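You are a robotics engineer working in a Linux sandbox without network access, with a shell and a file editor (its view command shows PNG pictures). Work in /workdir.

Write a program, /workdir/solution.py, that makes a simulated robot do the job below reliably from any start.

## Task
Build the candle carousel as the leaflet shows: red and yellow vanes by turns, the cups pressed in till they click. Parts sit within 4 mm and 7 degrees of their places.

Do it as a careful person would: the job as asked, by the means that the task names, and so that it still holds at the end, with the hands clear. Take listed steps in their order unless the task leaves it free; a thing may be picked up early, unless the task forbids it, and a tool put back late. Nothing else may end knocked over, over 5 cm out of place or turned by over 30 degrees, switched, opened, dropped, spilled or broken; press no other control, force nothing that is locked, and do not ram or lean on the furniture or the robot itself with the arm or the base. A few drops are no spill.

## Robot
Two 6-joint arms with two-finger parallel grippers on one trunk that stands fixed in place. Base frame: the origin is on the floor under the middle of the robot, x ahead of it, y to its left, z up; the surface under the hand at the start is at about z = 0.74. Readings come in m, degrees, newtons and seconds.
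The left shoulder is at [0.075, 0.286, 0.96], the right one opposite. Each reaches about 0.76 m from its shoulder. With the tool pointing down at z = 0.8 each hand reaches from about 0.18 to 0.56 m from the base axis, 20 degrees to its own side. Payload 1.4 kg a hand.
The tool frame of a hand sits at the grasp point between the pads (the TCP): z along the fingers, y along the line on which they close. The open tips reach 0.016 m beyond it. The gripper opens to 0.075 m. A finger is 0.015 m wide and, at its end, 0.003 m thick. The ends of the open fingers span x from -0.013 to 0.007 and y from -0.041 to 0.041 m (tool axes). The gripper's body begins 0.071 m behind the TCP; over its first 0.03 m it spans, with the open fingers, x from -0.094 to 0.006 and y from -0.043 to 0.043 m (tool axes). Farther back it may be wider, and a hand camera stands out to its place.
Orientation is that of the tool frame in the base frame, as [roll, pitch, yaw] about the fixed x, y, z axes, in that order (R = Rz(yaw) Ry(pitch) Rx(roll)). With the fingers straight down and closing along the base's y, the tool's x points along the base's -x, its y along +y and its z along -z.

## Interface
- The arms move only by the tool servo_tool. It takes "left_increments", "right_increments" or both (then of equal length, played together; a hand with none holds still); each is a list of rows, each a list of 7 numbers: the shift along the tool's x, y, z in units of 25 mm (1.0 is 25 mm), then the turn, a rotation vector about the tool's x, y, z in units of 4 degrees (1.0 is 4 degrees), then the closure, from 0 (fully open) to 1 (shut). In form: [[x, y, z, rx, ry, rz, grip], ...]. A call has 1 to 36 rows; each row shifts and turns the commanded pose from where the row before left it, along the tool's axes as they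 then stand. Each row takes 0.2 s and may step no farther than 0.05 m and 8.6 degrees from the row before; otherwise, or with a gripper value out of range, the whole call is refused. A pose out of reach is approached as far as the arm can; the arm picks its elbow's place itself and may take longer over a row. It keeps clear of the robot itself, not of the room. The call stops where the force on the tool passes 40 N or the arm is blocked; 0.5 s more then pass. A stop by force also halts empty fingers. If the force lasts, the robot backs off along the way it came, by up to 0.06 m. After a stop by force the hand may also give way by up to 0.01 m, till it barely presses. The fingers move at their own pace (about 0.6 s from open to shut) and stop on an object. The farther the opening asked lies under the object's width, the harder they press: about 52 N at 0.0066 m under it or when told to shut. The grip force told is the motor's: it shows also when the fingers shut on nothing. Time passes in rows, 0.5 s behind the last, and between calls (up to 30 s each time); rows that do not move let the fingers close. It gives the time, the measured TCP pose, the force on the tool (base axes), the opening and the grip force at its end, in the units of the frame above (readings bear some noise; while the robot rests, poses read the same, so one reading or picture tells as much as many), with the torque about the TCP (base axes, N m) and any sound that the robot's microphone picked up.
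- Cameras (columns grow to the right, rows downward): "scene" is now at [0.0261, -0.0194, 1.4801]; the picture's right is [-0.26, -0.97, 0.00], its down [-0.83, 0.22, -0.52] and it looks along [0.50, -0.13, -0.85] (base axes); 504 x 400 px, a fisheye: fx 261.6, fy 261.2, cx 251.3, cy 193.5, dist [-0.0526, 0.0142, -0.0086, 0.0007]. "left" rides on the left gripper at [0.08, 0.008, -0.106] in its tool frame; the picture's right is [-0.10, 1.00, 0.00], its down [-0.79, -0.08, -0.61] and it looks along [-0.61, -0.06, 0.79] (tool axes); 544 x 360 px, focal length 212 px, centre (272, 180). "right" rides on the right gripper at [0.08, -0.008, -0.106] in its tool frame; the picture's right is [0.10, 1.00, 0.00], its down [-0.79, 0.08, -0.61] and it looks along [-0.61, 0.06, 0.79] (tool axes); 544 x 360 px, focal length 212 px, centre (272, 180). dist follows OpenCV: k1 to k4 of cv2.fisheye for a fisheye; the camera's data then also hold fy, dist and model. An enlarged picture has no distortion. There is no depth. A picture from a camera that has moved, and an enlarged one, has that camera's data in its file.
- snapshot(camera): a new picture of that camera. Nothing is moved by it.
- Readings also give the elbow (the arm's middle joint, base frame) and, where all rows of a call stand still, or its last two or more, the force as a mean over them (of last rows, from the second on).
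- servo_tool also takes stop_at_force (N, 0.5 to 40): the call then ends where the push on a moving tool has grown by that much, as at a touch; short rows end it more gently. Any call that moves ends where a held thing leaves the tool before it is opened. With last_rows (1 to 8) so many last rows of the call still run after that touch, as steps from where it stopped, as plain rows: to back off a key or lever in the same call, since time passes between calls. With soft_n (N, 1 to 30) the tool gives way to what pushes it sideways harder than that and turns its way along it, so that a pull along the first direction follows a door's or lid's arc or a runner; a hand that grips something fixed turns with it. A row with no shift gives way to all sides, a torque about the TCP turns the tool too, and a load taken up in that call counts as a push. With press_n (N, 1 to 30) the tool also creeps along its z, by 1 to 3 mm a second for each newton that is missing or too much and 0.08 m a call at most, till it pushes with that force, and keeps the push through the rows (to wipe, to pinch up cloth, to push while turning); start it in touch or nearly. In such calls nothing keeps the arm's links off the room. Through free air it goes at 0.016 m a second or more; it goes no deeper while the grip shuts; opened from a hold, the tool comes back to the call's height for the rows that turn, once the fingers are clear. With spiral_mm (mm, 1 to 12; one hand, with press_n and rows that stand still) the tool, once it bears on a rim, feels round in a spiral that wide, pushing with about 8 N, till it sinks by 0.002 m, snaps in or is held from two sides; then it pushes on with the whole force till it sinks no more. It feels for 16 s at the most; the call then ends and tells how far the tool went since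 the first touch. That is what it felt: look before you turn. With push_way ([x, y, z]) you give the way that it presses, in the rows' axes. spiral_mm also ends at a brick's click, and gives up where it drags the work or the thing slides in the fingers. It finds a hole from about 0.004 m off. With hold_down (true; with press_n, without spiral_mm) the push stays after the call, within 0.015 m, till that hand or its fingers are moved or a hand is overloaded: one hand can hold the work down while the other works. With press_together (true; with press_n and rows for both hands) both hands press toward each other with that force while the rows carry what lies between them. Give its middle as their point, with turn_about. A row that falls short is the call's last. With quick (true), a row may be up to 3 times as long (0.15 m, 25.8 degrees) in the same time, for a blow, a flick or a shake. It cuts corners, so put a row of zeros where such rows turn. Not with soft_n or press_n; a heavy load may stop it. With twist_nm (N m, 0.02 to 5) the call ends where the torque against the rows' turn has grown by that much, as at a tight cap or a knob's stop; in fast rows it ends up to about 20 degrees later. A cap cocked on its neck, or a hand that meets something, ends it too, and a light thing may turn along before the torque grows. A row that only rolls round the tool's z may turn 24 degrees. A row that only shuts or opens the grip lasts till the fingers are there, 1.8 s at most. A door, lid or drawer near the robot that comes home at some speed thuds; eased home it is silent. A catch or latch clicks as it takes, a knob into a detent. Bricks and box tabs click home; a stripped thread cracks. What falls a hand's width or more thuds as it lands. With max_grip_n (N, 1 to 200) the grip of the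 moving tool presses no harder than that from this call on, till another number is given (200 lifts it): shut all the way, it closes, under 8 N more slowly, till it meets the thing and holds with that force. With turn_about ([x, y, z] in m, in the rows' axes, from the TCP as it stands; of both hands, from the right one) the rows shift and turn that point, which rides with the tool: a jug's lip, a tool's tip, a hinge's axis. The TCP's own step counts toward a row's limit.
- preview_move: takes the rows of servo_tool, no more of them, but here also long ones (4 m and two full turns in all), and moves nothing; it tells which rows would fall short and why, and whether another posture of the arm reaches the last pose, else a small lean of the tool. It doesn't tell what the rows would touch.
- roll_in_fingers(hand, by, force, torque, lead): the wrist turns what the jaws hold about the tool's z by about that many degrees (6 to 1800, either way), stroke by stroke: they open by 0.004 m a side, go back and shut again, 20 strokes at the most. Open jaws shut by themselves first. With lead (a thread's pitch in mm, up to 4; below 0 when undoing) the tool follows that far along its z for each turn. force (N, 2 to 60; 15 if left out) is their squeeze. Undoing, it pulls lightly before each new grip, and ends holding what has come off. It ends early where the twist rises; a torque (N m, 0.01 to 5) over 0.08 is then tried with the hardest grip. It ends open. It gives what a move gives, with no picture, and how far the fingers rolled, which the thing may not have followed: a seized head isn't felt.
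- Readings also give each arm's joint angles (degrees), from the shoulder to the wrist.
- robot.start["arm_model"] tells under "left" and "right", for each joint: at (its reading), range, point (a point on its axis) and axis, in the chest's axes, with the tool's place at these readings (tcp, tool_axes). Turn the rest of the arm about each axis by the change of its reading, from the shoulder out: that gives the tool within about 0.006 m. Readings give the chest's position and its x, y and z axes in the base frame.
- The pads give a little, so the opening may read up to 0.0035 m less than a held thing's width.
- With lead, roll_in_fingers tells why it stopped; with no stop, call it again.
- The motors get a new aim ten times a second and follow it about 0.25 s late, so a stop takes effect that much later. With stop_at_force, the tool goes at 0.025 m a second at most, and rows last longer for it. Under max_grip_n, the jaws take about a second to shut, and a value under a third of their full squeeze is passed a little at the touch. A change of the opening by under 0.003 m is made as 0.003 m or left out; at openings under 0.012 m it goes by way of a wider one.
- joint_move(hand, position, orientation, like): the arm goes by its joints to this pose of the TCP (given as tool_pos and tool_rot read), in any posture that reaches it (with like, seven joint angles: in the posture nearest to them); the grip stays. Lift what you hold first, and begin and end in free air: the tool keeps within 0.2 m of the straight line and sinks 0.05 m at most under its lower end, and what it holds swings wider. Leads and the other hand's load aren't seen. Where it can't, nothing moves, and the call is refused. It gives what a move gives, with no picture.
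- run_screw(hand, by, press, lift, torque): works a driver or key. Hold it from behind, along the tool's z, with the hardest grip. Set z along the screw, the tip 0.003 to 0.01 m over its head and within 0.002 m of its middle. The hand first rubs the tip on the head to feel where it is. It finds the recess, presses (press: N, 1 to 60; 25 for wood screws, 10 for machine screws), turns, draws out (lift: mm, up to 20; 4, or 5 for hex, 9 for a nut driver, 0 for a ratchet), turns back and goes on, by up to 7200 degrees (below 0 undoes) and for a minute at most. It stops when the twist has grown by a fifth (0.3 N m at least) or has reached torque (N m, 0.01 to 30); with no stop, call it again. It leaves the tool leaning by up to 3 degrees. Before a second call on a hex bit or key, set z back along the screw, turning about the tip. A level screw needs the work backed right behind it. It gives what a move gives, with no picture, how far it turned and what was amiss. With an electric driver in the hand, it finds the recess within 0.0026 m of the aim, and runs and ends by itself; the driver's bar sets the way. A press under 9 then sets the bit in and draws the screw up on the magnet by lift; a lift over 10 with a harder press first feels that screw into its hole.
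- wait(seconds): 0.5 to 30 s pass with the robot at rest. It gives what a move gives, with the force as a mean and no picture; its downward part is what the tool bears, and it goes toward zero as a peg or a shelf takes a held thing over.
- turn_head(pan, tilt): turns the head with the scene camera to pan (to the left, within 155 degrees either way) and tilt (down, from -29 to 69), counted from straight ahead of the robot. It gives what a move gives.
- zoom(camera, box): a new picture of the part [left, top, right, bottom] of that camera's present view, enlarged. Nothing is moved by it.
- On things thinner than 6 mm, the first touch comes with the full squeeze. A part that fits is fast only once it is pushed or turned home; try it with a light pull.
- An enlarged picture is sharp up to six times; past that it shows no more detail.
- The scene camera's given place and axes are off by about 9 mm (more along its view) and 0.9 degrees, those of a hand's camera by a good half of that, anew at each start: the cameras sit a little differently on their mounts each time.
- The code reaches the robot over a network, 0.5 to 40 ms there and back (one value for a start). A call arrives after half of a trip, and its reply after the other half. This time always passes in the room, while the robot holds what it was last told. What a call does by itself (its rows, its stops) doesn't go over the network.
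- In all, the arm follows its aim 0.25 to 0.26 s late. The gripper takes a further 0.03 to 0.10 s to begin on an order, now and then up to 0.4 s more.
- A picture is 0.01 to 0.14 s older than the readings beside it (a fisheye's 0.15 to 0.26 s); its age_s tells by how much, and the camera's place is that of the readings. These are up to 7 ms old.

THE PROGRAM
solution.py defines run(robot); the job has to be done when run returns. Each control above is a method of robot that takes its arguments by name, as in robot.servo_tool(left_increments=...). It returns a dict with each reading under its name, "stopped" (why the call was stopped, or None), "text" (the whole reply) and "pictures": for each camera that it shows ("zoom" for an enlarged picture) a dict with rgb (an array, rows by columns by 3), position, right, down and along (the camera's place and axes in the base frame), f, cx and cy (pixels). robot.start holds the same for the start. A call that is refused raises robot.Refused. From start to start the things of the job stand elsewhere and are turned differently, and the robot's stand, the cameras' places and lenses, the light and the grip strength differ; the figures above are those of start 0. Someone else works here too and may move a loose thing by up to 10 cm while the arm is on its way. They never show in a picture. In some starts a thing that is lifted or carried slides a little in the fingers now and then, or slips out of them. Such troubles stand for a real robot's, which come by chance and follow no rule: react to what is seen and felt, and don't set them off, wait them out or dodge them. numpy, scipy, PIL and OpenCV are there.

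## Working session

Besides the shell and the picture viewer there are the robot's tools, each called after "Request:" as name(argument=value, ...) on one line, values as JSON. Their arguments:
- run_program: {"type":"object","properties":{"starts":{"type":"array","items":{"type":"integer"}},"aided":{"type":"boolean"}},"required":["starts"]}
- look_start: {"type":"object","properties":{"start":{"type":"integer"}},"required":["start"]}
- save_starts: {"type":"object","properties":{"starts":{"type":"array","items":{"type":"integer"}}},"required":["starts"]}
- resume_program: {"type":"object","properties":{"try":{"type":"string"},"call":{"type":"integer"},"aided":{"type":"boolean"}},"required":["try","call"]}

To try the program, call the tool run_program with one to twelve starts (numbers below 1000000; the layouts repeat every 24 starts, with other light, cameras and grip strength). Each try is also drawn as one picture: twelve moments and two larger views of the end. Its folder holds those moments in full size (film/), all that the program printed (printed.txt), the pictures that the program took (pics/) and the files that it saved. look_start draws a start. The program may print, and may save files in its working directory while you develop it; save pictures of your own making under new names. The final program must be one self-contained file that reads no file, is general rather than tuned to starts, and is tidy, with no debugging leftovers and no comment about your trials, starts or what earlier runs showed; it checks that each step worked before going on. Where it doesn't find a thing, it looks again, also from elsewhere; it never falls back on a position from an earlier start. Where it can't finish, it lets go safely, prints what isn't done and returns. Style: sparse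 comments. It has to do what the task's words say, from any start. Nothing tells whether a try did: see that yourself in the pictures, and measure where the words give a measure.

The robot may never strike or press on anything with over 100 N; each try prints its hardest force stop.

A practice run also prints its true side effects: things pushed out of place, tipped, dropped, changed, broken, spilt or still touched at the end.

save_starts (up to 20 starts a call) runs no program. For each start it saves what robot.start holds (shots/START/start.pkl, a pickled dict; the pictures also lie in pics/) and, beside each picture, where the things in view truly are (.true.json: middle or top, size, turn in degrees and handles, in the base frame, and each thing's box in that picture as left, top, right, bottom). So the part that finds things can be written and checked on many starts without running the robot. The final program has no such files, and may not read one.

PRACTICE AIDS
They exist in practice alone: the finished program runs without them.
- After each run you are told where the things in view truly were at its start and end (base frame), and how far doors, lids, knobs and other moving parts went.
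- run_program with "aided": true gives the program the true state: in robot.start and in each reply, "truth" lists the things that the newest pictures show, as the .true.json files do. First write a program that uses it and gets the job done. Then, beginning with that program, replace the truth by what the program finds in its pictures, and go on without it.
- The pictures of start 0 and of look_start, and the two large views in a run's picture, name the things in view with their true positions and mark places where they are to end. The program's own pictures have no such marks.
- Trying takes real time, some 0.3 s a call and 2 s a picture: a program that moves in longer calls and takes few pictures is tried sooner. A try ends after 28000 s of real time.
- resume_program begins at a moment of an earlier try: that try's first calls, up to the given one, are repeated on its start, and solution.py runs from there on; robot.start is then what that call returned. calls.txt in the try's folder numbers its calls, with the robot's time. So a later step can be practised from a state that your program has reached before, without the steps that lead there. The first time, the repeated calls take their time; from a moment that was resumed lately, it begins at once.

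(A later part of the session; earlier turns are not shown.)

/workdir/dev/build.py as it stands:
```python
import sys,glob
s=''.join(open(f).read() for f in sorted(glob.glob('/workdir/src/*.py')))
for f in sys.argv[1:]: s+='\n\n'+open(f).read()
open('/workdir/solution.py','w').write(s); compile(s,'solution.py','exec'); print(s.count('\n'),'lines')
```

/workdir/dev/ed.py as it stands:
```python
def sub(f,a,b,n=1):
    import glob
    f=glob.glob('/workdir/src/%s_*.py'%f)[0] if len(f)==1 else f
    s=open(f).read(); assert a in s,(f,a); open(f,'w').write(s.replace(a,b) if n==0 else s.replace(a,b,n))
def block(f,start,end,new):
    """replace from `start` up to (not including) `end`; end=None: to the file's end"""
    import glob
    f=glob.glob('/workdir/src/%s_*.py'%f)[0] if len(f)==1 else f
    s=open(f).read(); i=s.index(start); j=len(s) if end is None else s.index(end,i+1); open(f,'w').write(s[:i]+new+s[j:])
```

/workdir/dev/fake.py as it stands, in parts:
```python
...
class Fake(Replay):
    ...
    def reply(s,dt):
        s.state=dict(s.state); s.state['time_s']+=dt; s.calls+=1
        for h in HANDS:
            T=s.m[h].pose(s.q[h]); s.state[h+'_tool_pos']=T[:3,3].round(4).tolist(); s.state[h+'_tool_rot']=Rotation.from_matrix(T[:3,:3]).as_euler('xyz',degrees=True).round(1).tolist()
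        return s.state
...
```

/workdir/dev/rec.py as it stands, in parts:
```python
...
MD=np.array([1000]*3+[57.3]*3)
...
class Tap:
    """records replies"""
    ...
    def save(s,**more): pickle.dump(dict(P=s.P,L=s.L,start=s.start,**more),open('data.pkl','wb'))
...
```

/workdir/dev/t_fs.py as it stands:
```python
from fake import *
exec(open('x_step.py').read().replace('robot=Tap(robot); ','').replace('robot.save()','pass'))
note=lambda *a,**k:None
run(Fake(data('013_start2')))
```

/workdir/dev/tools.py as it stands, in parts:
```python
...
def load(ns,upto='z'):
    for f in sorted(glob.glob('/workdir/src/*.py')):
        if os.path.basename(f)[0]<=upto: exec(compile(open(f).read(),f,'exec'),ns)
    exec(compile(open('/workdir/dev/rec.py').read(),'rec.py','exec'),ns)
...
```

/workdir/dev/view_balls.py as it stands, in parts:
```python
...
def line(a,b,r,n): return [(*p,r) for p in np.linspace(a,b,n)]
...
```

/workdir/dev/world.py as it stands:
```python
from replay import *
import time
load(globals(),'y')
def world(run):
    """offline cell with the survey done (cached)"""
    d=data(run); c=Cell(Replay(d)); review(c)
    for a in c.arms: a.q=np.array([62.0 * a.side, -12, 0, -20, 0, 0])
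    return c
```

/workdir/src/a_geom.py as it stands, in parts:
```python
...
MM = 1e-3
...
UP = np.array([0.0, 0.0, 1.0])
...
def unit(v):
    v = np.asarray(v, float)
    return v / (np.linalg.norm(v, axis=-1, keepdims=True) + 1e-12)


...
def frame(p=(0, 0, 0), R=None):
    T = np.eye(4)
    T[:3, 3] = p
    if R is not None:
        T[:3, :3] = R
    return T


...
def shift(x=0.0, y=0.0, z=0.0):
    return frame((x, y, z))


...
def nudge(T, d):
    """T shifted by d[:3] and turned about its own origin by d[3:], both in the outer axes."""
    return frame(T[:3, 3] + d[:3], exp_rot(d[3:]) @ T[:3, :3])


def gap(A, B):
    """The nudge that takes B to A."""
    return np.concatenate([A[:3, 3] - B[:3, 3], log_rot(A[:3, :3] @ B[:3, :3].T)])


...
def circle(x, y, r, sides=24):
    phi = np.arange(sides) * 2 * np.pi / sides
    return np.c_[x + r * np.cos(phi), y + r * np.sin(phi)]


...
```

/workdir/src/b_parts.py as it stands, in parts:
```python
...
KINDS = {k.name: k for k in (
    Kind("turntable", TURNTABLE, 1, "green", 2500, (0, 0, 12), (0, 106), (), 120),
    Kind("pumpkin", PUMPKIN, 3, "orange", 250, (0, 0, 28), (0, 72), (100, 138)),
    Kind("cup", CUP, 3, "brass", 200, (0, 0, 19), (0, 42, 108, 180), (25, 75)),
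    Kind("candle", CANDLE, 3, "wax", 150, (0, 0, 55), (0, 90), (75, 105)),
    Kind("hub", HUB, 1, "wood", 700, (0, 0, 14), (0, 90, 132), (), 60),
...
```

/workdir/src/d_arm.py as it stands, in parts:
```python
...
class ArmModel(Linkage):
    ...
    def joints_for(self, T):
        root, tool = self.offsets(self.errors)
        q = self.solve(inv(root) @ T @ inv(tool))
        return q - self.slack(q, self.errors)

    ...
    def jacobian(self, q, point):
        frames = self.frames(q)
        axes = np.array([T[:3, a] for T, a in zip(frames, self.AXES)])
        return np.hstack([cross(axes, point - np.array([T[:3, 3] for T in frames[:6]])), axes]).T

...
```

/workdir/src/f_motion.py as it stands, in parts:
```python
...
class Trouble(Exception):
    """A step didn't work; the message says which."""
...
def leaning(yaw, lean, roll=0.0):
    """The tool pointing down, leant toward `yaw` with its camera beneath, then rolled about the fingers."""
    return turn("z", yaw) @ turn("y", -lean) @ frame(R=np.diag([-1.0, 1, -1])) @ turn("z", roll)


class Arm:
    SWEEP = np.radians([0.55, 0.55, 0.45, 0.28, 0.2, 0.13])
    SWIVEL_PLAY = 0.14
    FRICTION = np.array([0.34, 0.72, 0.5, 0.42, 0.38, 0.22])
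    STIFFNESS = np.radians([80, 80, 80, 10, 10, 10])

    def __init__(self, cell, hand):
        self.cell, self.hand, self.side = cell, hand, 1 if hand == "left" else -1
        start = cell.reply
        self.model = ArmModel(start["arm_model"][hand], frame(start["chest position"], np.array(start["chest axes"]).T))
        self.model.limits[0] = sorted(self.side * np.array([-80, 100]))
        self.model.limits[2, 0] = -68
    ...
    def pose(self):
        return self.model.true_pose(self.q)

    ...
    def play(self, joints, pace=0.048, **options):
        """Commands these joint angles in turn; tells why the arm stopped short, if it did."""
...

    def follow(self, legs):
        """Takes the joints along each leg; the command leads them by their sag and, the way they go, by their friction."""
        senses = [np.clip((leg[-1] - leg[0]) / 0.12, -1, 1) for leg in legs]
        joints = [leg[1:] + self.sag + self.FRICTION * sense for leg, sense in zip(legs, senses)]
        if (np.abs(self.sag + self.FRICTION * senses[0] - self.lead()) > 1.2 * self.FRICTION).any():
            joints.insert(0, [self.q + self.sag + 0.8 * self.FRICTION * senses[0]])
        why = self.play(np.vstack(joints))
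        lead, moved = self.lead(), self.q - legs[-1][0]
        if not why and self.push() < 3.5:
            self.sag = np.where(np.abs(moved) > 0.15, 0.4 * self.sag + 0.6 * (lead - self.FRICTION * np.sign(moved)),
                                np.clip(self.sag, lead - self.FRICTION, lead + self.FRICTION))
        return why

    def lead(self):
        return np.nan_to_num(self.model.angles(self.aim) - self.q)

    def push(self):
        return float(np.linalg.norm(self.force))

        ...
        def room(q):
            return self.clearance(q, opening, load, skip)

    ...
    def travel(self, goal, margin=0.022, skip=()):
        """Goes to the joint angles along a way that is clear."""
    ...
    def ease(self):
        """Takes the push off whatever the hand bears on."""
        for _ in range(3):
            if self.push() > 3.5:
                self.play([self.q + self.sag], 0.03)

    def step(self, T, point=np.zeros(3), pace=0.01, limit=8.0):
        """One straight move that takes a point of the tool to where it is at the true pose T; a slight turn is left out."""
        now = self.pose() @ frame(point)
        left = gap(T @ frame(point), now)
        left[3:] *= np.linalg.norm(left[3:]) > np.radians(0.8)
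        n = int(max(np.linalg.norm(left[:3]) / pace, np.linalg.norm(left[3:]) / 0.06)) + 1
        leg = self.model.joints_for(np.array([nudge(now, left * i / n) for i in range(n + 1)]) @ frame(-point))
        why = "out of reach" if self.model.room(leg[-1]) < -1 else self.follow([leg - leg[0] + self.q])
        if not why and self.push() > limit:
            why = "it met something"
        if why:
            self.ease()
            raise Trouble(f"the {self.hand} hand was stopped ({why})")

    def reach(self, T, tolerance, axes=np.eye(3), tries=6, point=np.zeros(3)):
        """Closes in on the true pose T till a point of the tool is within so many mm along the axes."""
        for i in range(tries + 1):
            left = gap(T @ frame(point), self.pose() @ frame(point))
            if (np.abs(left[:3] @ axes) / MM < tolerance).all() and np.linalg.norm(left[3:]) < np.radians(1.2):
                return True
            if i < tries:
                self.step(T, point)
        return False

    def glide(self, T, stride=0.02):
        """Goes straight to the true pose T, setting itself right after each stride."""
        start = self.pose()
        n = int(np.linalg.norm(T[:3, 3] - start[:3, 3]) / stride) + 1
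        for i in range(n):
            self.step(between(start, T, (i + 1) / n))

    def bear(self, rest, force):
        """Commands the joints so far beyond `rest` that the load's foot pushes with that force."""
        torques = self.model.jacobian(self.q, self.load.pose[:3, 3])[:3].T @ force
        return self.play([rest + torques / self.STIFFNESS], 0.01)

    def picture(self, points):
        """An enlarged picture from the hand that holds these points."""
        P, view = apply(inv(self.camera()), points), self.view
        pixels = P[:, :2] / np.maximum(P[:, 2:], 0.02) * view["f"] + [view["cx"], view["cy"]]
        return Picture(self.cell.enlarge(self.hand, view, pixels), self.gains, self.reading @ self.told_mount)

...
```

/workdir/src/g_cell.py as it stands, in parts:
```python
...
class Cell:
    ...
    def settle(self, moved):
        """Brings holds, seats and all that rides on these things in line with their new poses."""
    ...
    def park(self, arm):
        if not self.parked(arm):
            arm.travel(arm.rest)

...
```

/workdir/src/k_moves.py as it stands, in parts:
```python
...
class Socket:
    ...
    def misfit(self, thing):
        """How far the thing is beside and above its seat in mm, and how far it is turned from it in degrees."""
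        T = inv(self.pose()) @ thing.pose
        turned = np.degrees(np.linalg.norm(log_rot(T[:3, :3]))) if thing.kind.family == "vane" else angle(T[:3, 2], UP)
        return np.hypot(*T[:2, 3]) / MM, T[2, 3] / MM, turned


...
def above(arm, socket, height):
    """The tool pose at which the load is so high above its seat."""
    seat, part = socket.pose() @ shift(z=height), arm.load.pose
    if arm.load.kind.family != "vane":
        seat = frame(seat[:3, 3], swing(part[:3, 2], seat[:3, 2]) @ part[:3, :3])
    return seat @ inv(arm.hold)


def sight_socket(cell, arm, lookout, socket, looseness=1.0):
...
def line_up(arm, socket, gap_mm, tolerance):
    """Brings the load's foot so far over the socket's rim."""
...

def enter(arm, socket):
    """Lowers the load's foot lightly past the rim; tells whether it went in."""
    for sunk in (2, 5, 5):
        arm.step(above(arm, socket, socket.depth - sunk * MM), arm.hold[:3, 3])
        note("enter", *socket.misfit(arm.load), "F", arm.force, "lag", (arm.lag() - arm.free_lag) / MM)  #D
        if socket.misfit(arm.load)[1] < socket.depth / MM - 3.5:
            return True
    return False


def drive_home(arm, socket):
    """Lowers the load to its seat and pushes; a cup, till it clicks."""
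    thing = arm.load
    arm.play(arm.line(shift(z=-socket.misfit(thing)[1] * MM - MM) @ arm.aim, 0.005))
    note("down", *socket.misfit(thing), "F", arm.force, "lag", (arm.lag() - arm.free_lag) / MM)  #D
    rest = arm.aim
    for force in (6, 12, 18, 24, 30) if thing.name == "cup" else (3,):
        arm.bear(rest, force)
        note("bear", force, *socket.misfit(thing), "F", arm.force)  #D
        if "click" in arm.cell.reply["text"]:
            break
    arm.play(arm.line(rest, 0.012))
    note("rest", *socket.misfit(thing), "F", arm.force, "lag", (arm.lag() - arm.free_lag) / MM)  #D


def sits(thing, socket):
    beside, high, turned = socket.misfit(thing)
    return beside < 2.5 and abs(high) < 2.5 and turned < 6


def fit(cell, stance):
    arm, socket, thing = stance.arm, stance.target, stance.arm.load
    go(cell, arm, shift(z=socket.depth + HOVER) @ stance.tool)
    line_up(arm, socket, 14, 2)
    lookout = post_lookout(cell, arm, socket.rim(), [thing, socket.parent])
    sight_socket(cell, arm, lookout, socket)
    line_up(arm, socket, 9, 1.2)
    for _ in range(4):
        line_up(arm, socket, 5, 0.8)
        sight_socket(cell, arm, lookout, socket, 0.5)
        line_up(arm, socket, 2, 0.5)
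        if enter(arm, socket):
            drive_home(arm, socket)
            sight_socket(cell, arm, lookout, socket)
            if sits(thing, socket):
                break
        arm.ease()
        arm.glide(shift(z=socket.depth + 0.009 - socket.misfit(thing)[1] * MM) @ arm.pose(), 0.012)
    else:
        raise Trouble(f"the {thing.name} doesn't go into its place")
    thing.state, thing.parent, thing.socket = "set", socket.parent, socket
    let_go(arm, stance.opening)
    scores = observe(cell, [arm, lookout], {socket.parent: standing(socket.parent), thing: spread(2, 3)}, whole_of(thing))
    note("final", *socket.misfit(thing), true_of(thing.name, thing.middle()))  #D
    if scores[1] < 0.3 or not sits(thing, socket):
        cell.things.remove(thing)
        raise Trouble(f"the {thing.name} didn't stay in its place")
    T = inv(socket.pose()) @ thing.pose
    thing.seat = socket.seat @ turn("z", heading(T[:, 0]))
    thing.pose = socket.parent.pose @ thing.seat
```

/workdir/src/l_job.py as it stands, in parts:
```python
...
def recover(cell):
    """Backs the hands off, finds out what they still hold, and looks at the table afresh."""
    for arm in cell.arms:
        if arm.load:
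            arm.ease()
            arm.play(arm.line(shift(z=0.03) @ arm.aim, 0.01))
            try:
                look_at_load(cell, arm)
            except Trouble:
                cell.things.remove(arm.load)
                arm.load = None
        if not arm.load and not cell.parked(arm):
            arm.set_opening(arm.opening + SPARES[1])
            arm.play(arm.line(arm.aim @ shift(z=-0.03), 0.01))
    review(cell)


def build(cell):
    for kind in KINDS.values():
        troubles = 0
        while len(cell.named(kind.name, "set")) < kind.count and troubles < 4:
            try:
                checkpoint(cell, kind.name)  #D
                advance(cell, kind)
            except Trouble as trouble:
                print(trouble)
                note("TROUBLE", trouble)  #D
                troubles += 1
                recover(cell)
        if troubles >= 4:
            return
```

```bash
cd /workdir/dev; python3 t_lag.py 020_start1 left 4 28 | cut -c1-150; grep step ../runs/020_start1/log.txt | head -24 | cut -c1-150; tail -1 ../runs/020_start1/log.txt
```

```text
4 2 dc [-0.71 -1.68  0.68 -0.92  1.94  1.19] dq [-0.37 -0.74  1.22 -1.30  1.84  0.89] e [-0.06 -0.82  0.31 -0.20  0.49  0.42] F1
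5 2 dc [ 0.94  1.58 -0.44 -0.31 -0.77 -0.55] dq [ 0.44  0.26 -0.19 -0.18  0.07 -0.02] e [ 0.44  0.50  0.06 -0.33 -0.35 -0.10] F1
6 2 dc [ 0.63  0.30 -0.99  1.32 -0.51 -0.42] dq [ 1.00  0.48 -0.26  0.78 -0.72 -0.20] e [ 0.08  0.32 -0.68  0.21 -0.13 -0.32] F2
7 3 dc [ 0.40 -2.44 -0.93  1.48 -1.01 -0.76] dq [ 0.44 -1.38 -1.32  1.43 -1.25 -0.84] e [ 0.04 -0.74 -0.28  0.27  0.11 -0.25] F1
8 2 dc [-0.62  0.44 -0.16  0.16  0.54  0.39] dq [-0.27  0.03 -0.14  0.11  0.16  0.05] e [-0.31 -0.32 -0.30  0.32  0.49  0.09] F1
9 2 dc [-0.00  1.06  1.25 -1.31  0.00  0.04] dq [-0.23  0.44  0.24 -0.69  0.32  0.02] e [-0.08  0.29  0.72 -0.31  0.17  0.12] F1
10 1 dc [ 0.21  0.33  0.95 -1.28 -0.18 -0.12] dq [ 0.22  0.50  1.06 -1.16 -0.08 -0.09] e [-0.08  0.12  0.61 -0.43  0.07  0.08] F1
11 3 dc [-1.31  2.19 -1.65 -1.40  1.04  0.76] dq [-1.13  1.97 -0.52 -1.27  0.71  0.33] e [-0.26  0.34 -0.53 -0.56  0.40  0.51] F1
12 2 dc [-0.12 -0.61 -0.07  1.00  0.08 -0.07] dq [-0.17 -0.15  0.18 -0.13  0.13  0.11] e [-0.21 -0.11 -0.78  0.57  0.36  0.33] F1
13 2 dc [ 0.32  1.14  0.87 -1.29 -0.35 -0.16] dq [ 0.04  0.37 -0.22 -0.35  0.07 -0.02] e [ 0.07  0.65  0.30 -0.38 -0.06  0.19] F0
14 2 dc [ 0.92 -2.13  0.90  1.16 -0.76 -0.61] dq [ 0.60 -0.56  0.72  0.24 -0.42 -0.20] e [ 0.39 -0.92  0.49  0.54 -0.39 -0.22] F1
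15 3 dc [-0.66  3.36  0.57 -3.18  0.58  0.40] dq [-0.12  2.34  0.38 -2.02  0.01  0.06] e [-0.15  0.10  0.69 -0.62  0.18  0.12] F1
16 2 dc [ 0.28 -1.65  1.29 -1.76 -0.09  0.38] dq [ 0.03 -1.01  1.72 -1.91  0.08  0.20] e [ 0.10 -0.54  0.26 -0.48  0.01  0.30] F2
17 2 dc [-0.68  1.41 -1.01  0.17  0.59  0.18] dq [-0.26  0.45 -0.44  0.19  0.15  0.03] e [-0.32  0.42 -0.31 -0.49  0.45  0.45] F3
18 2 dc [ 0.80  0.58  1.53 -1.62 -0.76 -0.44] dq [ 0.29  0.45  0.51 -1.35 -0.07 -0.05] e [ 0.19  0.54  0.72 -0.76 -0.24  0.06] F1
19 3 dc [-0.37 -2.30 -2.94  3.48  0.33  0.18] dq [-0.05 -1.21 -1.33  2.05 -0.17  0.04] e [-0.12 -0.55 -0.89  0.67  0.26  0.20] F1
20 2 dc [-0.04  1.61 -0.64  1.20  0.58  0.15] dq [-0.06  0.32 -0.53  0.80  0.61  0.15] e [-0.10  0.75 -1.00  1.06  0.23  0.20] F1
21 1 dc [-0.40  0.25 -0.38 -0.01  0.25  0.11] dq [-0.32  0.27 -0.32  0.35  0.32  0.01] e [-0.18  0.73 -1.05  0.70  0.16  0.30] F1
22 2 dc [ 0.09 -1.74 -0.76  1.18 -0.06 -0.10] dq [ 0.08 -0.39 -1.39  1.78 -0.10  0.08] e [-0.17 -0.63 -0.42  0.10  0.20  0.12] F1
23 3 dc [-1.01  3.25  0.39 -2.45  0.78  0.77] dq [-0.76  2.02 -0.08 -1.84  0.38  0.23] e [-0.42  0.61  0.05 -0.51  0.60  0.66] F1
24 2 dc [-0.03  0.21 -0.95  0.98 -0.13 -0.15] dq [-0.07  0.10 -0.06  0.06  0.06  0.05] e [-0.37  0.72 -0.85  0.41  0.41  0.47] F2
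25 2 dc [ 0.18  0.14  1.30 -1.28 -0.19 -0.10] dq [ 0.09  0.24  0.17 -0.51 -0.17 -0.06] e [-0.28  0.61  0.29 -0.36  0.39  0.43] F1
26 2 dc [ 0.71  1.05 -1.58 -0.51 -0.44 -0.49] dq [ 0.40  1.29 -0.83 -0.06 -0.00 -0.01] e [ 0.03  0.36 -0.47 -0.80 -0.05 -0.06] F2
27 3 dc [ 0.96  0.58 -2.85  3.10 -0.73 -0.63] dq [ 0.87  0.43 -2.79  1.86 -0.54 -0.36] e [ 0.12  0.52 -0.53  0.44 -0.24 -0.32] F2
28 2 dc [-0.56 -0.34  1.15 -1.23  0.61  0.42] dq [-0.27 -0.01  0.16 -0.55  0.30  0.18] e [-0.17  0.19  0.46 -0.24  0.07 -0.08] F1
4 10/8 step [0.00 0.00 1.00] [0.3 2.4 -0.7 0.1 -0.1 0.5] [0.18 -0.19 -0.02 0.13 0.27 0.24]
5 11/9 step [1.6 0.8 -0.9] [0.66 -0.17 0.88 0.13 -0.26 0.67] [0.22 -0.21 0.33 0.11 0.03 0.12]
6 12/10 step [3.9 2.4 2.0] [-1.9 3.4 -6.1 0.4 0.8 1.0] [0.01 -0.32 0.02 -0.08 0.16 -0.02]
7 13/11 step [0.0 0.0 12.0] [0.6 -0.1 3.5 -0.4 -0.2 -0.1] [-0.09 -0.14 0.14 -0.13 0.36 -0.02]
8 14/12 step [-0.21 -0.61 0.76] [0.75 0.74 -0.09 -0.36 -0.27 0.08] [-0.10 -0.14 0.14 -0.10 0.21 -0.02]
9 15/13 step [0.1 -0.7 -1.9] [0.89 -0.77 -0.96 -0.21 -0.38 0.12] [0.03 -0.31 0.19 0.03 -0.04 -0.02]
10 16/14 step [-0.0 -0.0 -5.0] [-0.5 0.1 -2.9 0.0 -0.1 -0.0] [0.03 -0.48 0.14 0.00 -0.04 -0.02]
11 17/15 step [3.5 -9.4 -6.6] [-0.6 1.4 -0.8 0.3 -0.0 -0.2] [-0.02 -0.42 0.04 -0.08 -0.00 0.16]
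12 18/16 step [-0.35 -0.84 0.42] [-0.56 0.27 -0.25 0.24 -0.09 -0.15] [-0.02 0.20 -0.75 0.15 -0.00 0.16]
13 19/17 step [-0.0 -0.0 -2.0] [2.0 -1.0 1.8 0.2 -0.3 -0.1] [-0.02 0.04 0.18 0.08 -0.00 0.16]
14 20/18 step [-0.9 4.7 1.5] [-1.7 -1.0 -3.2 0.3 0.1 -0.2] [0.11 -0.11 0.07 0.10 -0.01 0.07]
15 21/19 step [4.3 -3.3 -10.7] [-0.4 0.7 -4.1 0.7 0.7 -0.2] [0.11 -0.42 0.14 -0.08 -0.01 0.07]
16 22/20 step [-0.00 -0.00 -1.00] [-1.2 1.0 1.9 -0.1 -0.2 0.0] [0.11 -0.06 -0.09 -0.07 -0.01 0.07]
17 23/21 step [-0.2 -2.0 -0.2] [1.3 1.2 -0.6 0.1 -0.1 0.1] [-0.12 -0.21 0.08 -0.57 0.07 0.23]
18 24/23 step [0.9 0.3 -4.9] [0.8 -1.6 2.0 -0.2 -0.4 0.0] [-0.01 -0.19 0.16 -0.43 0.07 0.23]
19 25/24 step [0.0 0.0 12.0] [-0.42 -0.40 0.96 -0.54 -0.76 -0.09] [-0.01 0.03 -0.17 -0.02 0.41 0.23]
20 26/25 step [-0.68 0.61 -0.42] [1.7 1.0 -0.3 0.0 -0.4 0.5] [-0.01 0.03 -0.36 0.38 0.07 0.08]
21 26/25 step [1.1 -1.3 1.1] [-0.7 1.2 -1.8 0.3 -0.3 0.6] [0.01 0.02 -0.47 0.32 -0.10 0.08]
22 27/26 step [0.0 0.0 5.0] [0.3 -0.2 2.7 0.2 -0.2 0.5] [0.01 0.06 -0.14 -0.06 -0.10 0.08]
23 28/27 step [2.2 -7.8 -8.8] [0.88 0.67 -0.73 0.36 -0.16 0.30] [-0.13 -0.04 -0.14 -0.08 0.09 0.30]
24 29/29 step [0.36 -0.83 0.42] [-0.46 0.67 -0.99 0.41 -0.08 0.30] [-0.17 -0.00 -0.35 -0.01 0.09 0.30]
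25 30/30 step [-0.0 -0.0 -2.0] [0.56 -0.74 0.37 0.30 -0.12 0.13] [-0.17 -0.06 -0.27 0.03 0.49 0.30]
26 31/31 step [4.1 -1.0 -2.7] [0.2 0.4 -1.4 0.5 0.2 0.3] [-0.17 -0.24 -0.09 -0.38 0.33 0.16]
27 32/32 step [7.5 2.5 9.0] [1.3 -1.2 2.0 0.2 -0.2 0.6] [-0.12 -0.22 -0.05 -0.14 0.22 0.00]
112 123/127 step [-0.3 -1.0 1.7] [-0.06 -0.39 0.89 0.48 -0.40 0.09] [-0.17 0.03 -0.18 -0.25 0.08 0.08]
```

```bash
cd /workdir; cat > dev/x_step.py <<'EOF'
def run(robot):
    robot=Tap(robot); c=Cell(robot); rnd=np.random.default_rng(1)
    try:
        for a in c.arms: c.park(a)
        a=c.arms[int(robot.start['time_s']*0+(robot.truth[0]['centre'][1]>0))] if getattr(robot,'truth',None) else c.arms[0]
        B=np.array([.3,.75,.5,.42,.38,.25]); S=np.array([1,1,-1,1,1,1.]); pt=shift(z=.03)
        def dither(amps,S=S):
            def f(qg,leg):
                a.play(np.array([qg+a.sag+x*(-1)**i*B*S for i,x in enumerate(amps)]+[qg+a.sag])); a.sag=a.sag+.5*(a.lead()-a.sag)
            return f
        def ff(k,n):
            def f(qg,leg):
                s=np.clip((qg-a.q)/.25,-1,1); goal=qg+a.sag+k*B*s; a.play(np.linspace(a.q+a.lead(),goal,n+1)[1:])
            return f
        def plain(qg,leg): a.play(np.linspace(a.q,qg,3)[1:]+a.lead())
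        M={'d4':dither([1.1,1.1,1,1]),'d6':dither([1.6,1.45,1.3,1.1,.9,.7]),'d6s':dither([1.6,1.45,1.3,1.1,.9,.7],np.ones(6)),'d8':dither([2.4,2.1,1.8,1.55,1.3,1.1,.9,.7]),'d8f':dither([1.4,1.35,1.3,1.25,1.2,1.1,1,.9]),'ff6':ff(.6,2),'ff9slow':ff(.9,6),'plain':plain}
        for lean,z,roll in ((50,.98,0),(85,1.02,60)):
          T=frame([.42,.06*a.side,z])@leaning(-35*a.side,lean,roll*a.side)
          for name,m in M.items():
            a.travel(a.model.joints_for(T)); E=[]; Q=[]; rnd=np.random.default_rng(2)
            for k in range(3 if name=='d4' else 1): M['d8'](a.q,None)
            for k in range(15):
                d=rnd.normal(size=3); d=unit(d)*(1,2,4)[k%3]*MM
                if k%4==0: d=np.linalg.norm(d)*UP*rnd.choice([-1,1])
                G=shift(*d)@a.pose(); qg=a.model.joints_for(G); m(qg,None); e=gap(a.pose()@pt,G@pt)*MD; E.append(e); Q.append(a.q-qg); note(name,d/MM,e,a.sag)
            E=np.array(E); print(a.hand,lean,name,np.percentile(np.linalg.norm(E[:,:2],axis=1),[50,80,100]),np.percentile(np.abs(E[:,2]),[50,80,100]),(np.std(Q,0)*100).astype(int))
    finally: robot.save()
EOF
cd dev; python3 t_fs.py | head -3; cd ..; python3 dev/build.py dev/rec.py dev/x_step.py
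```

```text
left 50 d4 [0.2 0.9 2.0] [0.0 0.1 0.5] [8 0 3 3 2 2]
left 50 d6 [0.2 0.4 1.5] [0.0 0.0 0.2] [5 0 1 1 1 1]
left 50 d6s [0.2 0.5 1.4] [0.1 0.1 0.7] [5 0 3 2 3 2]
2308 lines
```

Request:
run_program(starts=[1,2], aided=true)

```text
start 1: the program ran to its end; ended at 483 s after 278 calls; force stops 0; side effects: none; picture: runs/021_start1/film.png
truly, at the start (base frame, m): carousel base middle [0.485, -0.026, 0.789], turned -101.0 degrees; carousel turntable middle [0.312, -0.461, 0.836], turned 31.0 degrees; peg pumpkin middle [0.326, -0.304, 0.765], turned 83.0 degrees; slim candle middle [0.431, 0.341, 0.787], turned -88.0 degrees; peg pumpkin middle [0.291, -0.213, 0.765], turned 126.0 degrees; slim candle middle [0.433, 0.266, 0.787], turned -88.0 degrees; peg pumpkin middle [0.357, -0.218, 0.765], turned 12.0 degrees; slim candle middle [0.436, 0.191, 0.787], turned -88.0 degrees; fan hub middle [0.453, -0.501, 0.764], turned 160.0 degrees; red leaf vane middle [0.551, 0.382, 0.751], turned -39.0 degrees; yellow leaf vane middle [0.542, 0.195, 0.767], turned 2.0 degrees; red leaf vane middle [0.54, 0.27, 0.767], turned 2.0 degrees; yellow leaf vane middle [0.616, -0.262, 0.766], turned -17.0 degrees; red leaf vane middle [0.594, -0.334, 0.766], turned -17.0 degrees; candle cup middle [0.27, 0.423, 0.757], turned 172.0 degrees; candle cup middle [0.282, 0.315, 0.757], turned -106.0 degrees
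truly, at the end (base frame, m): carousel base middle [0.485, -0.026, 0.789], turned -101.0 degrees; carousel turntable middle [0.312, -0.461, 0.836], turned 31.0 degrees; peg pumpkin middle [0.326, -0.304, 0.765], turned 83.0 degrees; slim candle middle [0.431, 0.341, 0.787], turned -88.0 degrees; peg pumpkin middle [0.291, -0.213, 0.765], turned 126.0 degrees; slim candle middle [0.433, 0.266, 0.787], turned -88.0 degrees; peg pumpkin middle [0.357, -0.218, 0.765], turned 12.0 degrees; slim candle middle [0.436, 0.191, 0.787], turned -88.0 degrees; fan hub middle [0.453, -0.501, 0.764], turned 160.0 degrees; red leaf vane middle [0.551, 0.382, 0.751], turned -39.0 degrees; yellow leaf vane middle [0.542, 0.195, 0.767], turned 2.0 degrees; red leaf vane middle [0.54, 0.27, 0.767], turned 2.0 degrees; yellow leaf vane middle [0.616, -0.262, 0.766], turned -17.0 degrees; red leaf vane middle [0.594, -0.334, 0.766], turned -17.0 degrees; yellow leaf vane middle [0.573, -0.406, 0.766], turned -17.0 degrees; candle cup middle [0.27, 0.423, 0.757], turned 172.0 degrees
left 50 d4 [1.2 1.2 1.6] [0.8 1.3 2.4] [ 8 13 17 24 14  9]
left 50 d6 [1.3 1.7 2.2] [1.2 2.3 3.3] [ 9 16 22 20 16  8]
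left 50 d6s [1.1 1.4 1.7] [0.9 1.8 2.8] [ 7 26 29 29 11  9]
left 50 d8 [1.0 1.4 1.6] [0.5 1.5 2.5] [10 19 20 14 15 14]
left 50 d8f [0.9 1.1 1.6] [1.2 1.5 2.0] [ 6 12 21 22 15  9]
left 50 ff6 [1.3 1.8 1.9] [1.1 2.4 3.5] [11 17 22 19  9  7]
left 50 ff9slow [0.7 1.1 1.7] [1.3 2.1 2.9] [ 7 20 17 16 11  7]
left 50 plain [0.9 1.5 3.7] [0.9 2.4 5.8] [10 25 40 28 10  8]
left 85 d4 [0.7 1.2 1.6] [1.0 2.7 3.8] [ 8 14 20 25 17  7]
left 85 d6 [1.0 1.3 2.6] [1.4 2.5 5.2] [13 28 18 35 23  6]
left 85 d6s [1.3 2.1 2.7] [1.8 2.4 4.2] [13 31 29 31 23  5]
left 85 d8 [0.8 1.4 2.4] [1.1 2.1 3.4] [15 18 16 31 21 11]
left 85 d8f [0.8 1.3 2.1] [1.0 1.8 3.3] [11 22 18 26 16  8]
left 85 ff6 [1.1 1.6 2.8] [1.5 3.4 4.4] [ 9 19 15 25 14  5]
left 85 ff9slow [0.9 1.6 1.9] [1.7 3.2 5.4] [10 32 11 24 12  6]
left 85 plain [0.9 1.3 3.4] [1.4 2.0 3.9] [ 8 32 30 33 12  4]

start 2: the program ran to its end; ended at 487 s after 278 calls; force stops 0; side effects: none; picture: runs/021_start2/film.png
truly, at the start (base frame, m): carousel base middle [0.454, 0.032, 0.789], turned -102.0 degrees; carousel turntable middle [0.303, -0.405, 0.836], turned 156.0 degrees; peg pumpkin middle [0.265, -0.103, 0.765], turned 81.0 degrees; slim candle middle [0.465, 0.422, 0.787], turned -101.0 degrees; peg pumpkin middle [0.428, -0.4, 0.765], turned -65.0 degrees; slim candle middle [0.451, 0.348, 0.787], turned -101.0 degrees; peg pumpkin middle [0.287, -0.172, 0.765], turned 149.0 degrees; slim candle middle [0.437, 0.275, 0.787], turned -101.0 degrees; fan hub middle [0.379, -0.198, 0.764], turned -104.0 degrees; red leaf vane middle [0.553, 0.494, 0.755], turned -113.0 degrees; yellow leaf vane middle [0.541, 0.255, 0.767], turned -10.0 degrees; red leaf vane middle [0.555, 0.328, 0.767], turned -10.0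 degrees; yellow leaf vane middle [0.718, -0.095, 0.747], turned 27.0 degrees; red leaf vane middle [0.569, -0.25, 0.766], turned 0.0 degrees; yellow leaf vane middle [0.724, -0.316, 0.747], turned -48.0 degrees; candle cup middle [0.305, 0.403, 0.757], turned 1.0 degrees
truly, at the end (base frame, m): carousel base middle [0.454, 0.032, 0.789], turned -102.0 degrees; carousel turntable middle [0.303, -0.405, 0.836], turned 156.0 degrees; peg pumpkin middle [0.265, -0.103, 0.765], turned 81.0 degrees; slim candle middle [0.465, 0.422, 0.787], turned -101.0 degrees; peg pumpkin middle [0.428, -0.4, 0.765], turned -65.0 degrees; slim candle middle [0.451, 0.348, 0.787], turned -101.0 degrees; peg pumpkin middle [0.287, -0.172, 0.765], turned 149.0 degrees; slim candle middle [0.437, 0.275, 0.787], turned -101.0 degrees; fan hub middle [0.379, -0.198, 0.764], turned -104.0 degrees; red leaf vane middle [0.553, 0.494, 0.755], turned -113.0 degrees; yellow leaf vane middle [0.541, 0.255, 0.767], turned -10.0 degrees; red leaf vane middle [0.555, 0.328, 0.767], turned -10.0 degrees; yellow leaf vane middle [0.718, -0.095, 0.747], turned 27.0 degrees; red leaf vane middle [0.569, -0.25, 0.766], turned 0.0 degrees; yellow leaf vane middle [0.724, -0.316, 0.747], turned -48.0 degrees; candle cup middle [0.305, 0.403, 0.757], turned 1.0 degrees
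right 50 d4 [1.1 1.7 3.4] [0.6 1.5 2.4] [14 14 10 13 11  8]
right 50 d6 [1.3 1.9 2.8] [0.7 1.1 2.5] [10 12 17 16 17  7]
right 50 d6s [1.2 1.6 3.7] [0.4 1.0 2.1] [12 17 20 16 19 16]
right 50 d8 [1.0 1.6 2.3] [0.6 1.3 2.3] [14 10 13 17 16 11]
right 50 d8f [1.2 1.6 2.9] [0.9 1.1 1.7] [14 12 19 26 12  9]
right 50 ff6 [1.0 1.8 2.4] [0.7 1.6 2.9] [11 14 20 12 10  7]
right 50 ff9slow [0.8 1.5 2.4] [0.5 1.6 2.8] [11 10 20 20 12 10]
right 50 plain [1.6 1.9 4.0] [0.6 1.0 2.8] [20 13 20 34 15 12]
right 85 d4 [1.0 1.5 3.3] [0.9 1.1 5.1] [17 13  8 21 18  8]
right 85 d6 [1.2 1.6 2.5] [0.7 1.8 2.0] [13 16 13 24 20  6]
right 85 d6s [1.2 1.8 2.9] [1.7 2.0 4.7] [13 24 24 38 21  9]
right 85 d8 [1.2 1.8 2.3] [0.7 1.9 2.7] [13 20 17 29 17  6]
right 85 d8f [0.6 1.1 2.9] [0.9 1.2 3.0] [11 16 10 20 21  8]
right 85 ff6 [0.9 1.9 2.9] [1.8 2.2 2.5] [14 13  7 19 21  5]
right 85 ff9slow [0.9 1.1 1.7] [2.4 3.5 4.2] [12 20 11 25 15  5]
right 85 plain [0.8 1.8 4.3] [1.4 2.1 4.8] [23 32 15 40 18  4]
```

```bash
cd /workdir; for r in 021_start1 021_start2; do grep " d8f " runs/$r/log.txt | sed -n '8p;15p;23p;30p' | sed 's/.*\] \[/[/'; done; cat > /tmp/e1.py <<'EOF'
import sys; sys.path.insert(0,'/workdir/dev')
from ed import *
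sub('f',"FRICTION = np.array([0.34, 0.72, 0.5, 0.42, 0.38, 0.22])","FRICTION = np.array([0.34, 0.75, 0.5, 0.45, 0.4, 0.25])")
block('f','    def follow(self','    def lead(self','''    def follow(self, legs, force=None):
        """Takes the joints along each leg; the command leads them by their sag and, the way they go, by their friction.
        In touch, `force` is what the load's foot is to push with besides."""
        senses = [np.clip((leg[-1] - leg[0]) / 0.2, -1, 1) for leg in legs]
        sag = self.sag if force is None else self.sag + self.give(force)
        joints = [leg[1:] + sag + 0.8 * self.FRICTION * sense for leg, sense in zip(legs, senses)]
        taken_up = sag + 0.6 * self.FRICTION * senses[0]
        if (np.abs(taken_up - self.lead()) > self.FRICTION).any():
            joints.insert(0, [self.q + taken_up])
        why = self.play(np.vstack(joints))
        lead, moved = self.lead(), self.q - legs[-1][0]
        if not why and force is None and self.push() < 3.5:
            self.sag += 0.25 * (np.abs(moved) > 0.2) * (lead - 0.8 * self.FRICTION * np.sign(moved) - self.sag)
            self.sag = np.clip(self.sag, lead - self.FRICTION, lead + self.FRICTION)
        return why

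    def give(self, force):
        """By how many degrees the joints give when the load's foot pushes with that force."""
        return self.model.jacobian(self.q, self.load.pose[:3, 3])[:3].T @ force / self.STIFFNESS

''')
block('f','    def step(self','    def reach(self','''    def leg(self, T, point, start=None):
        """Joint angles along which a point of the tool goes straight to where it is at the true pose T."""
        now = (self.pose() if start is None else start) @ frame(point)
        left = gap(T @ frame(point), now)
        left[3:] *= np.linalg.norm(left[3:]) > np.radians(0.8)
        n = int(max(np.linalg.norm(left[:3]) / 0.008, np.linalg.norm(left[3:]) / 0.06)) + 3 - (start is not None)
        leg = self.model.joints_for(np.array([nudge(now, left * i / n) for i in range(n + 1)]) @ frame(-point))
        if self.model.room(leg).min() < -1:
            raise Trouble(f"the {self.hand} hand doesn't reach that far")
        return leg + self.q - self.model.joints_for(self.pose())

    def step(self, T, point=np.zeros(3), force=None, limit=8.0):
        why = self.follow([self.leg(T, point)], force)
        if why or self.push() > limit:
            self.ease()
            raise Trouble(f"the {self.hand} hand was stopped ({why or 'it met something'})")

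''')
block('f','    def bear(self','    def picture(self','')
block('k','def enter(arm','def sits(','''def enter(arm, socket):
    """Lowers the load's foot past the rim; if it stays on the rim, rubs it round lightly. Tells whether it went in."""
    foot, rim = arm.hold[:3, 3], socket.depth / MM
    for sunk in (2, 5):
        arm.step(above(arm, socket, (rim - sunk) * MM), foot, np.zeros(3))
        note("enter", *socket.misfit(arm.load), "F", arm.force)  #D
        if socket.misfit(arm.load)[1] > rim - sunk + 2.2:
            break
    for radius in (0.8, 1.6):
        if socket.misfit(arm.load)[1] > rim - 3.5:
            middle = above(arm, socket, (socket.misfit(arm.load)[1] - 0.5) * MM)
            stops = [arm.pose()] + [shift(*xy) @ middle for xy in circle(0, 0, radius * MM, 5)[[0, 2, 4, 1, 3]]] + [middle]
            arm.follow([arm.leg(b, foot, a) for a, b in zip(stops, stops[1:])], -2.5 * UP)
            note("rubbed", *socket.misfit(arm.load), "F", arm.force)  #D
    return socket.misfit(arm.load)[1] < rim - 3.5


def drive_home(arm, socket):
    """Lowers the load to its seat and pushes, a cup till it clicks; tells whether it is home."""
    thing = arm.load
    for left in np.arange(0, socket.misfit(thing)[1] - 1, 20)[::-1]:
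        arm.step(above(arm, socket, left * MM), arm.hold[:3, 3], np.zeros(3), 14)
    note("down", *socket.misfit(thing), "F", arm.force)  #D
    rest, clicked = arm.q + arm.sag, False
    for force in (9, 15, 20, 25, 30, 35) if thing.name == "cup" else (3, 6, 10):
        arm.play([rest + arm.give(-force * UP)], 0.012)
        note("bear", force, *socket.misfit(thing), "F", arm.force)  #D
        clicked = "snap" in arm.cell.reply["text"] or "click" in arm.cell.reply["text"]
        if clicked or arm.aim_lost or thing.name != "cup" and socket.misfit(thing)[1] < 1:
            break
    arm.play([rest], 0.03)
    arm.ease()
    note("rest", *socket.misfit(thing), "F", arm.force)  #D
    return clicked or thing.name != "cup"


''')
block('k','    line_up(arm, socket, 9, 1.2)','    else:\n        raise Trouble(f"the {thing.name} doesn\'t go','''    for _ in range(5):
        line_up(arm, socket, 6, 1.2)
        sight_socket(cell, arm, lookout, socket, 0.5)
        line_up(arm, socket, 2, 0.6)
        if enter(arm, socket) and drive_home(arm, socket):
            sight_socket(cell, arm, lookout, socket)
            if sits(thing, socket):
                break
        arm.ease()
        arm.glide(shift(z=socket.depth + 0.007 - socket.misfit(thing)[1] * MM) @ arm.pose(), 0.012)
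''')
sub('k','''    thing.state, thing.parent, thing.socket = "set", socket.parent, socket
''','''    thing.state, thing.parent, thing.socket = "set", socket.parent, socket
    cell.settle([thing])
''')
sub('l','''            arm.play(arm.line(shift(z=0.03) @ arm.aim, 0.01))
''','''            arm.glide(shift(z=0.03) @ arm.pose())
''')
sub('l','''            arm.play(arm.line(arm.aim @ shift(z=-0.03), 0.01))
''','''            arm.glide(arm.pose() @ shift(z=-0.03))
''')
sub('l','''def build(cell):
    for kind in KINDS.values():
''','''def build(cell):
    for kind in KINDS.values():
        if kind.family in SKIP:  #D
            continue  #D
''')
EOF
python3 /tmp/e1.py; grep -n "free_lag\|\.line(\|\.lag()" src/*.py
```

```text
[-0.01 -0.54 0.09 0.23 -0.02 -0.03]
[0.00 -0.48 -0.01 0.21 0.04 0.03]
[-0.15 -0.73 -0.02 0.39 0.09 0.24]
[-0.25 -0.54 0.01 0.52 0.21 0.34]
[0.13 -0.27 0.10 0.01 -0.11 -0.11]
[0.15 -0.14 -0.10 0.13 -0.04 -0.05]
[0.16 -0.11 -0.01 0.18 -0.19 0.04]
[0.27 -0.29 -0.16 0.51 -0.11 -0.00]
```

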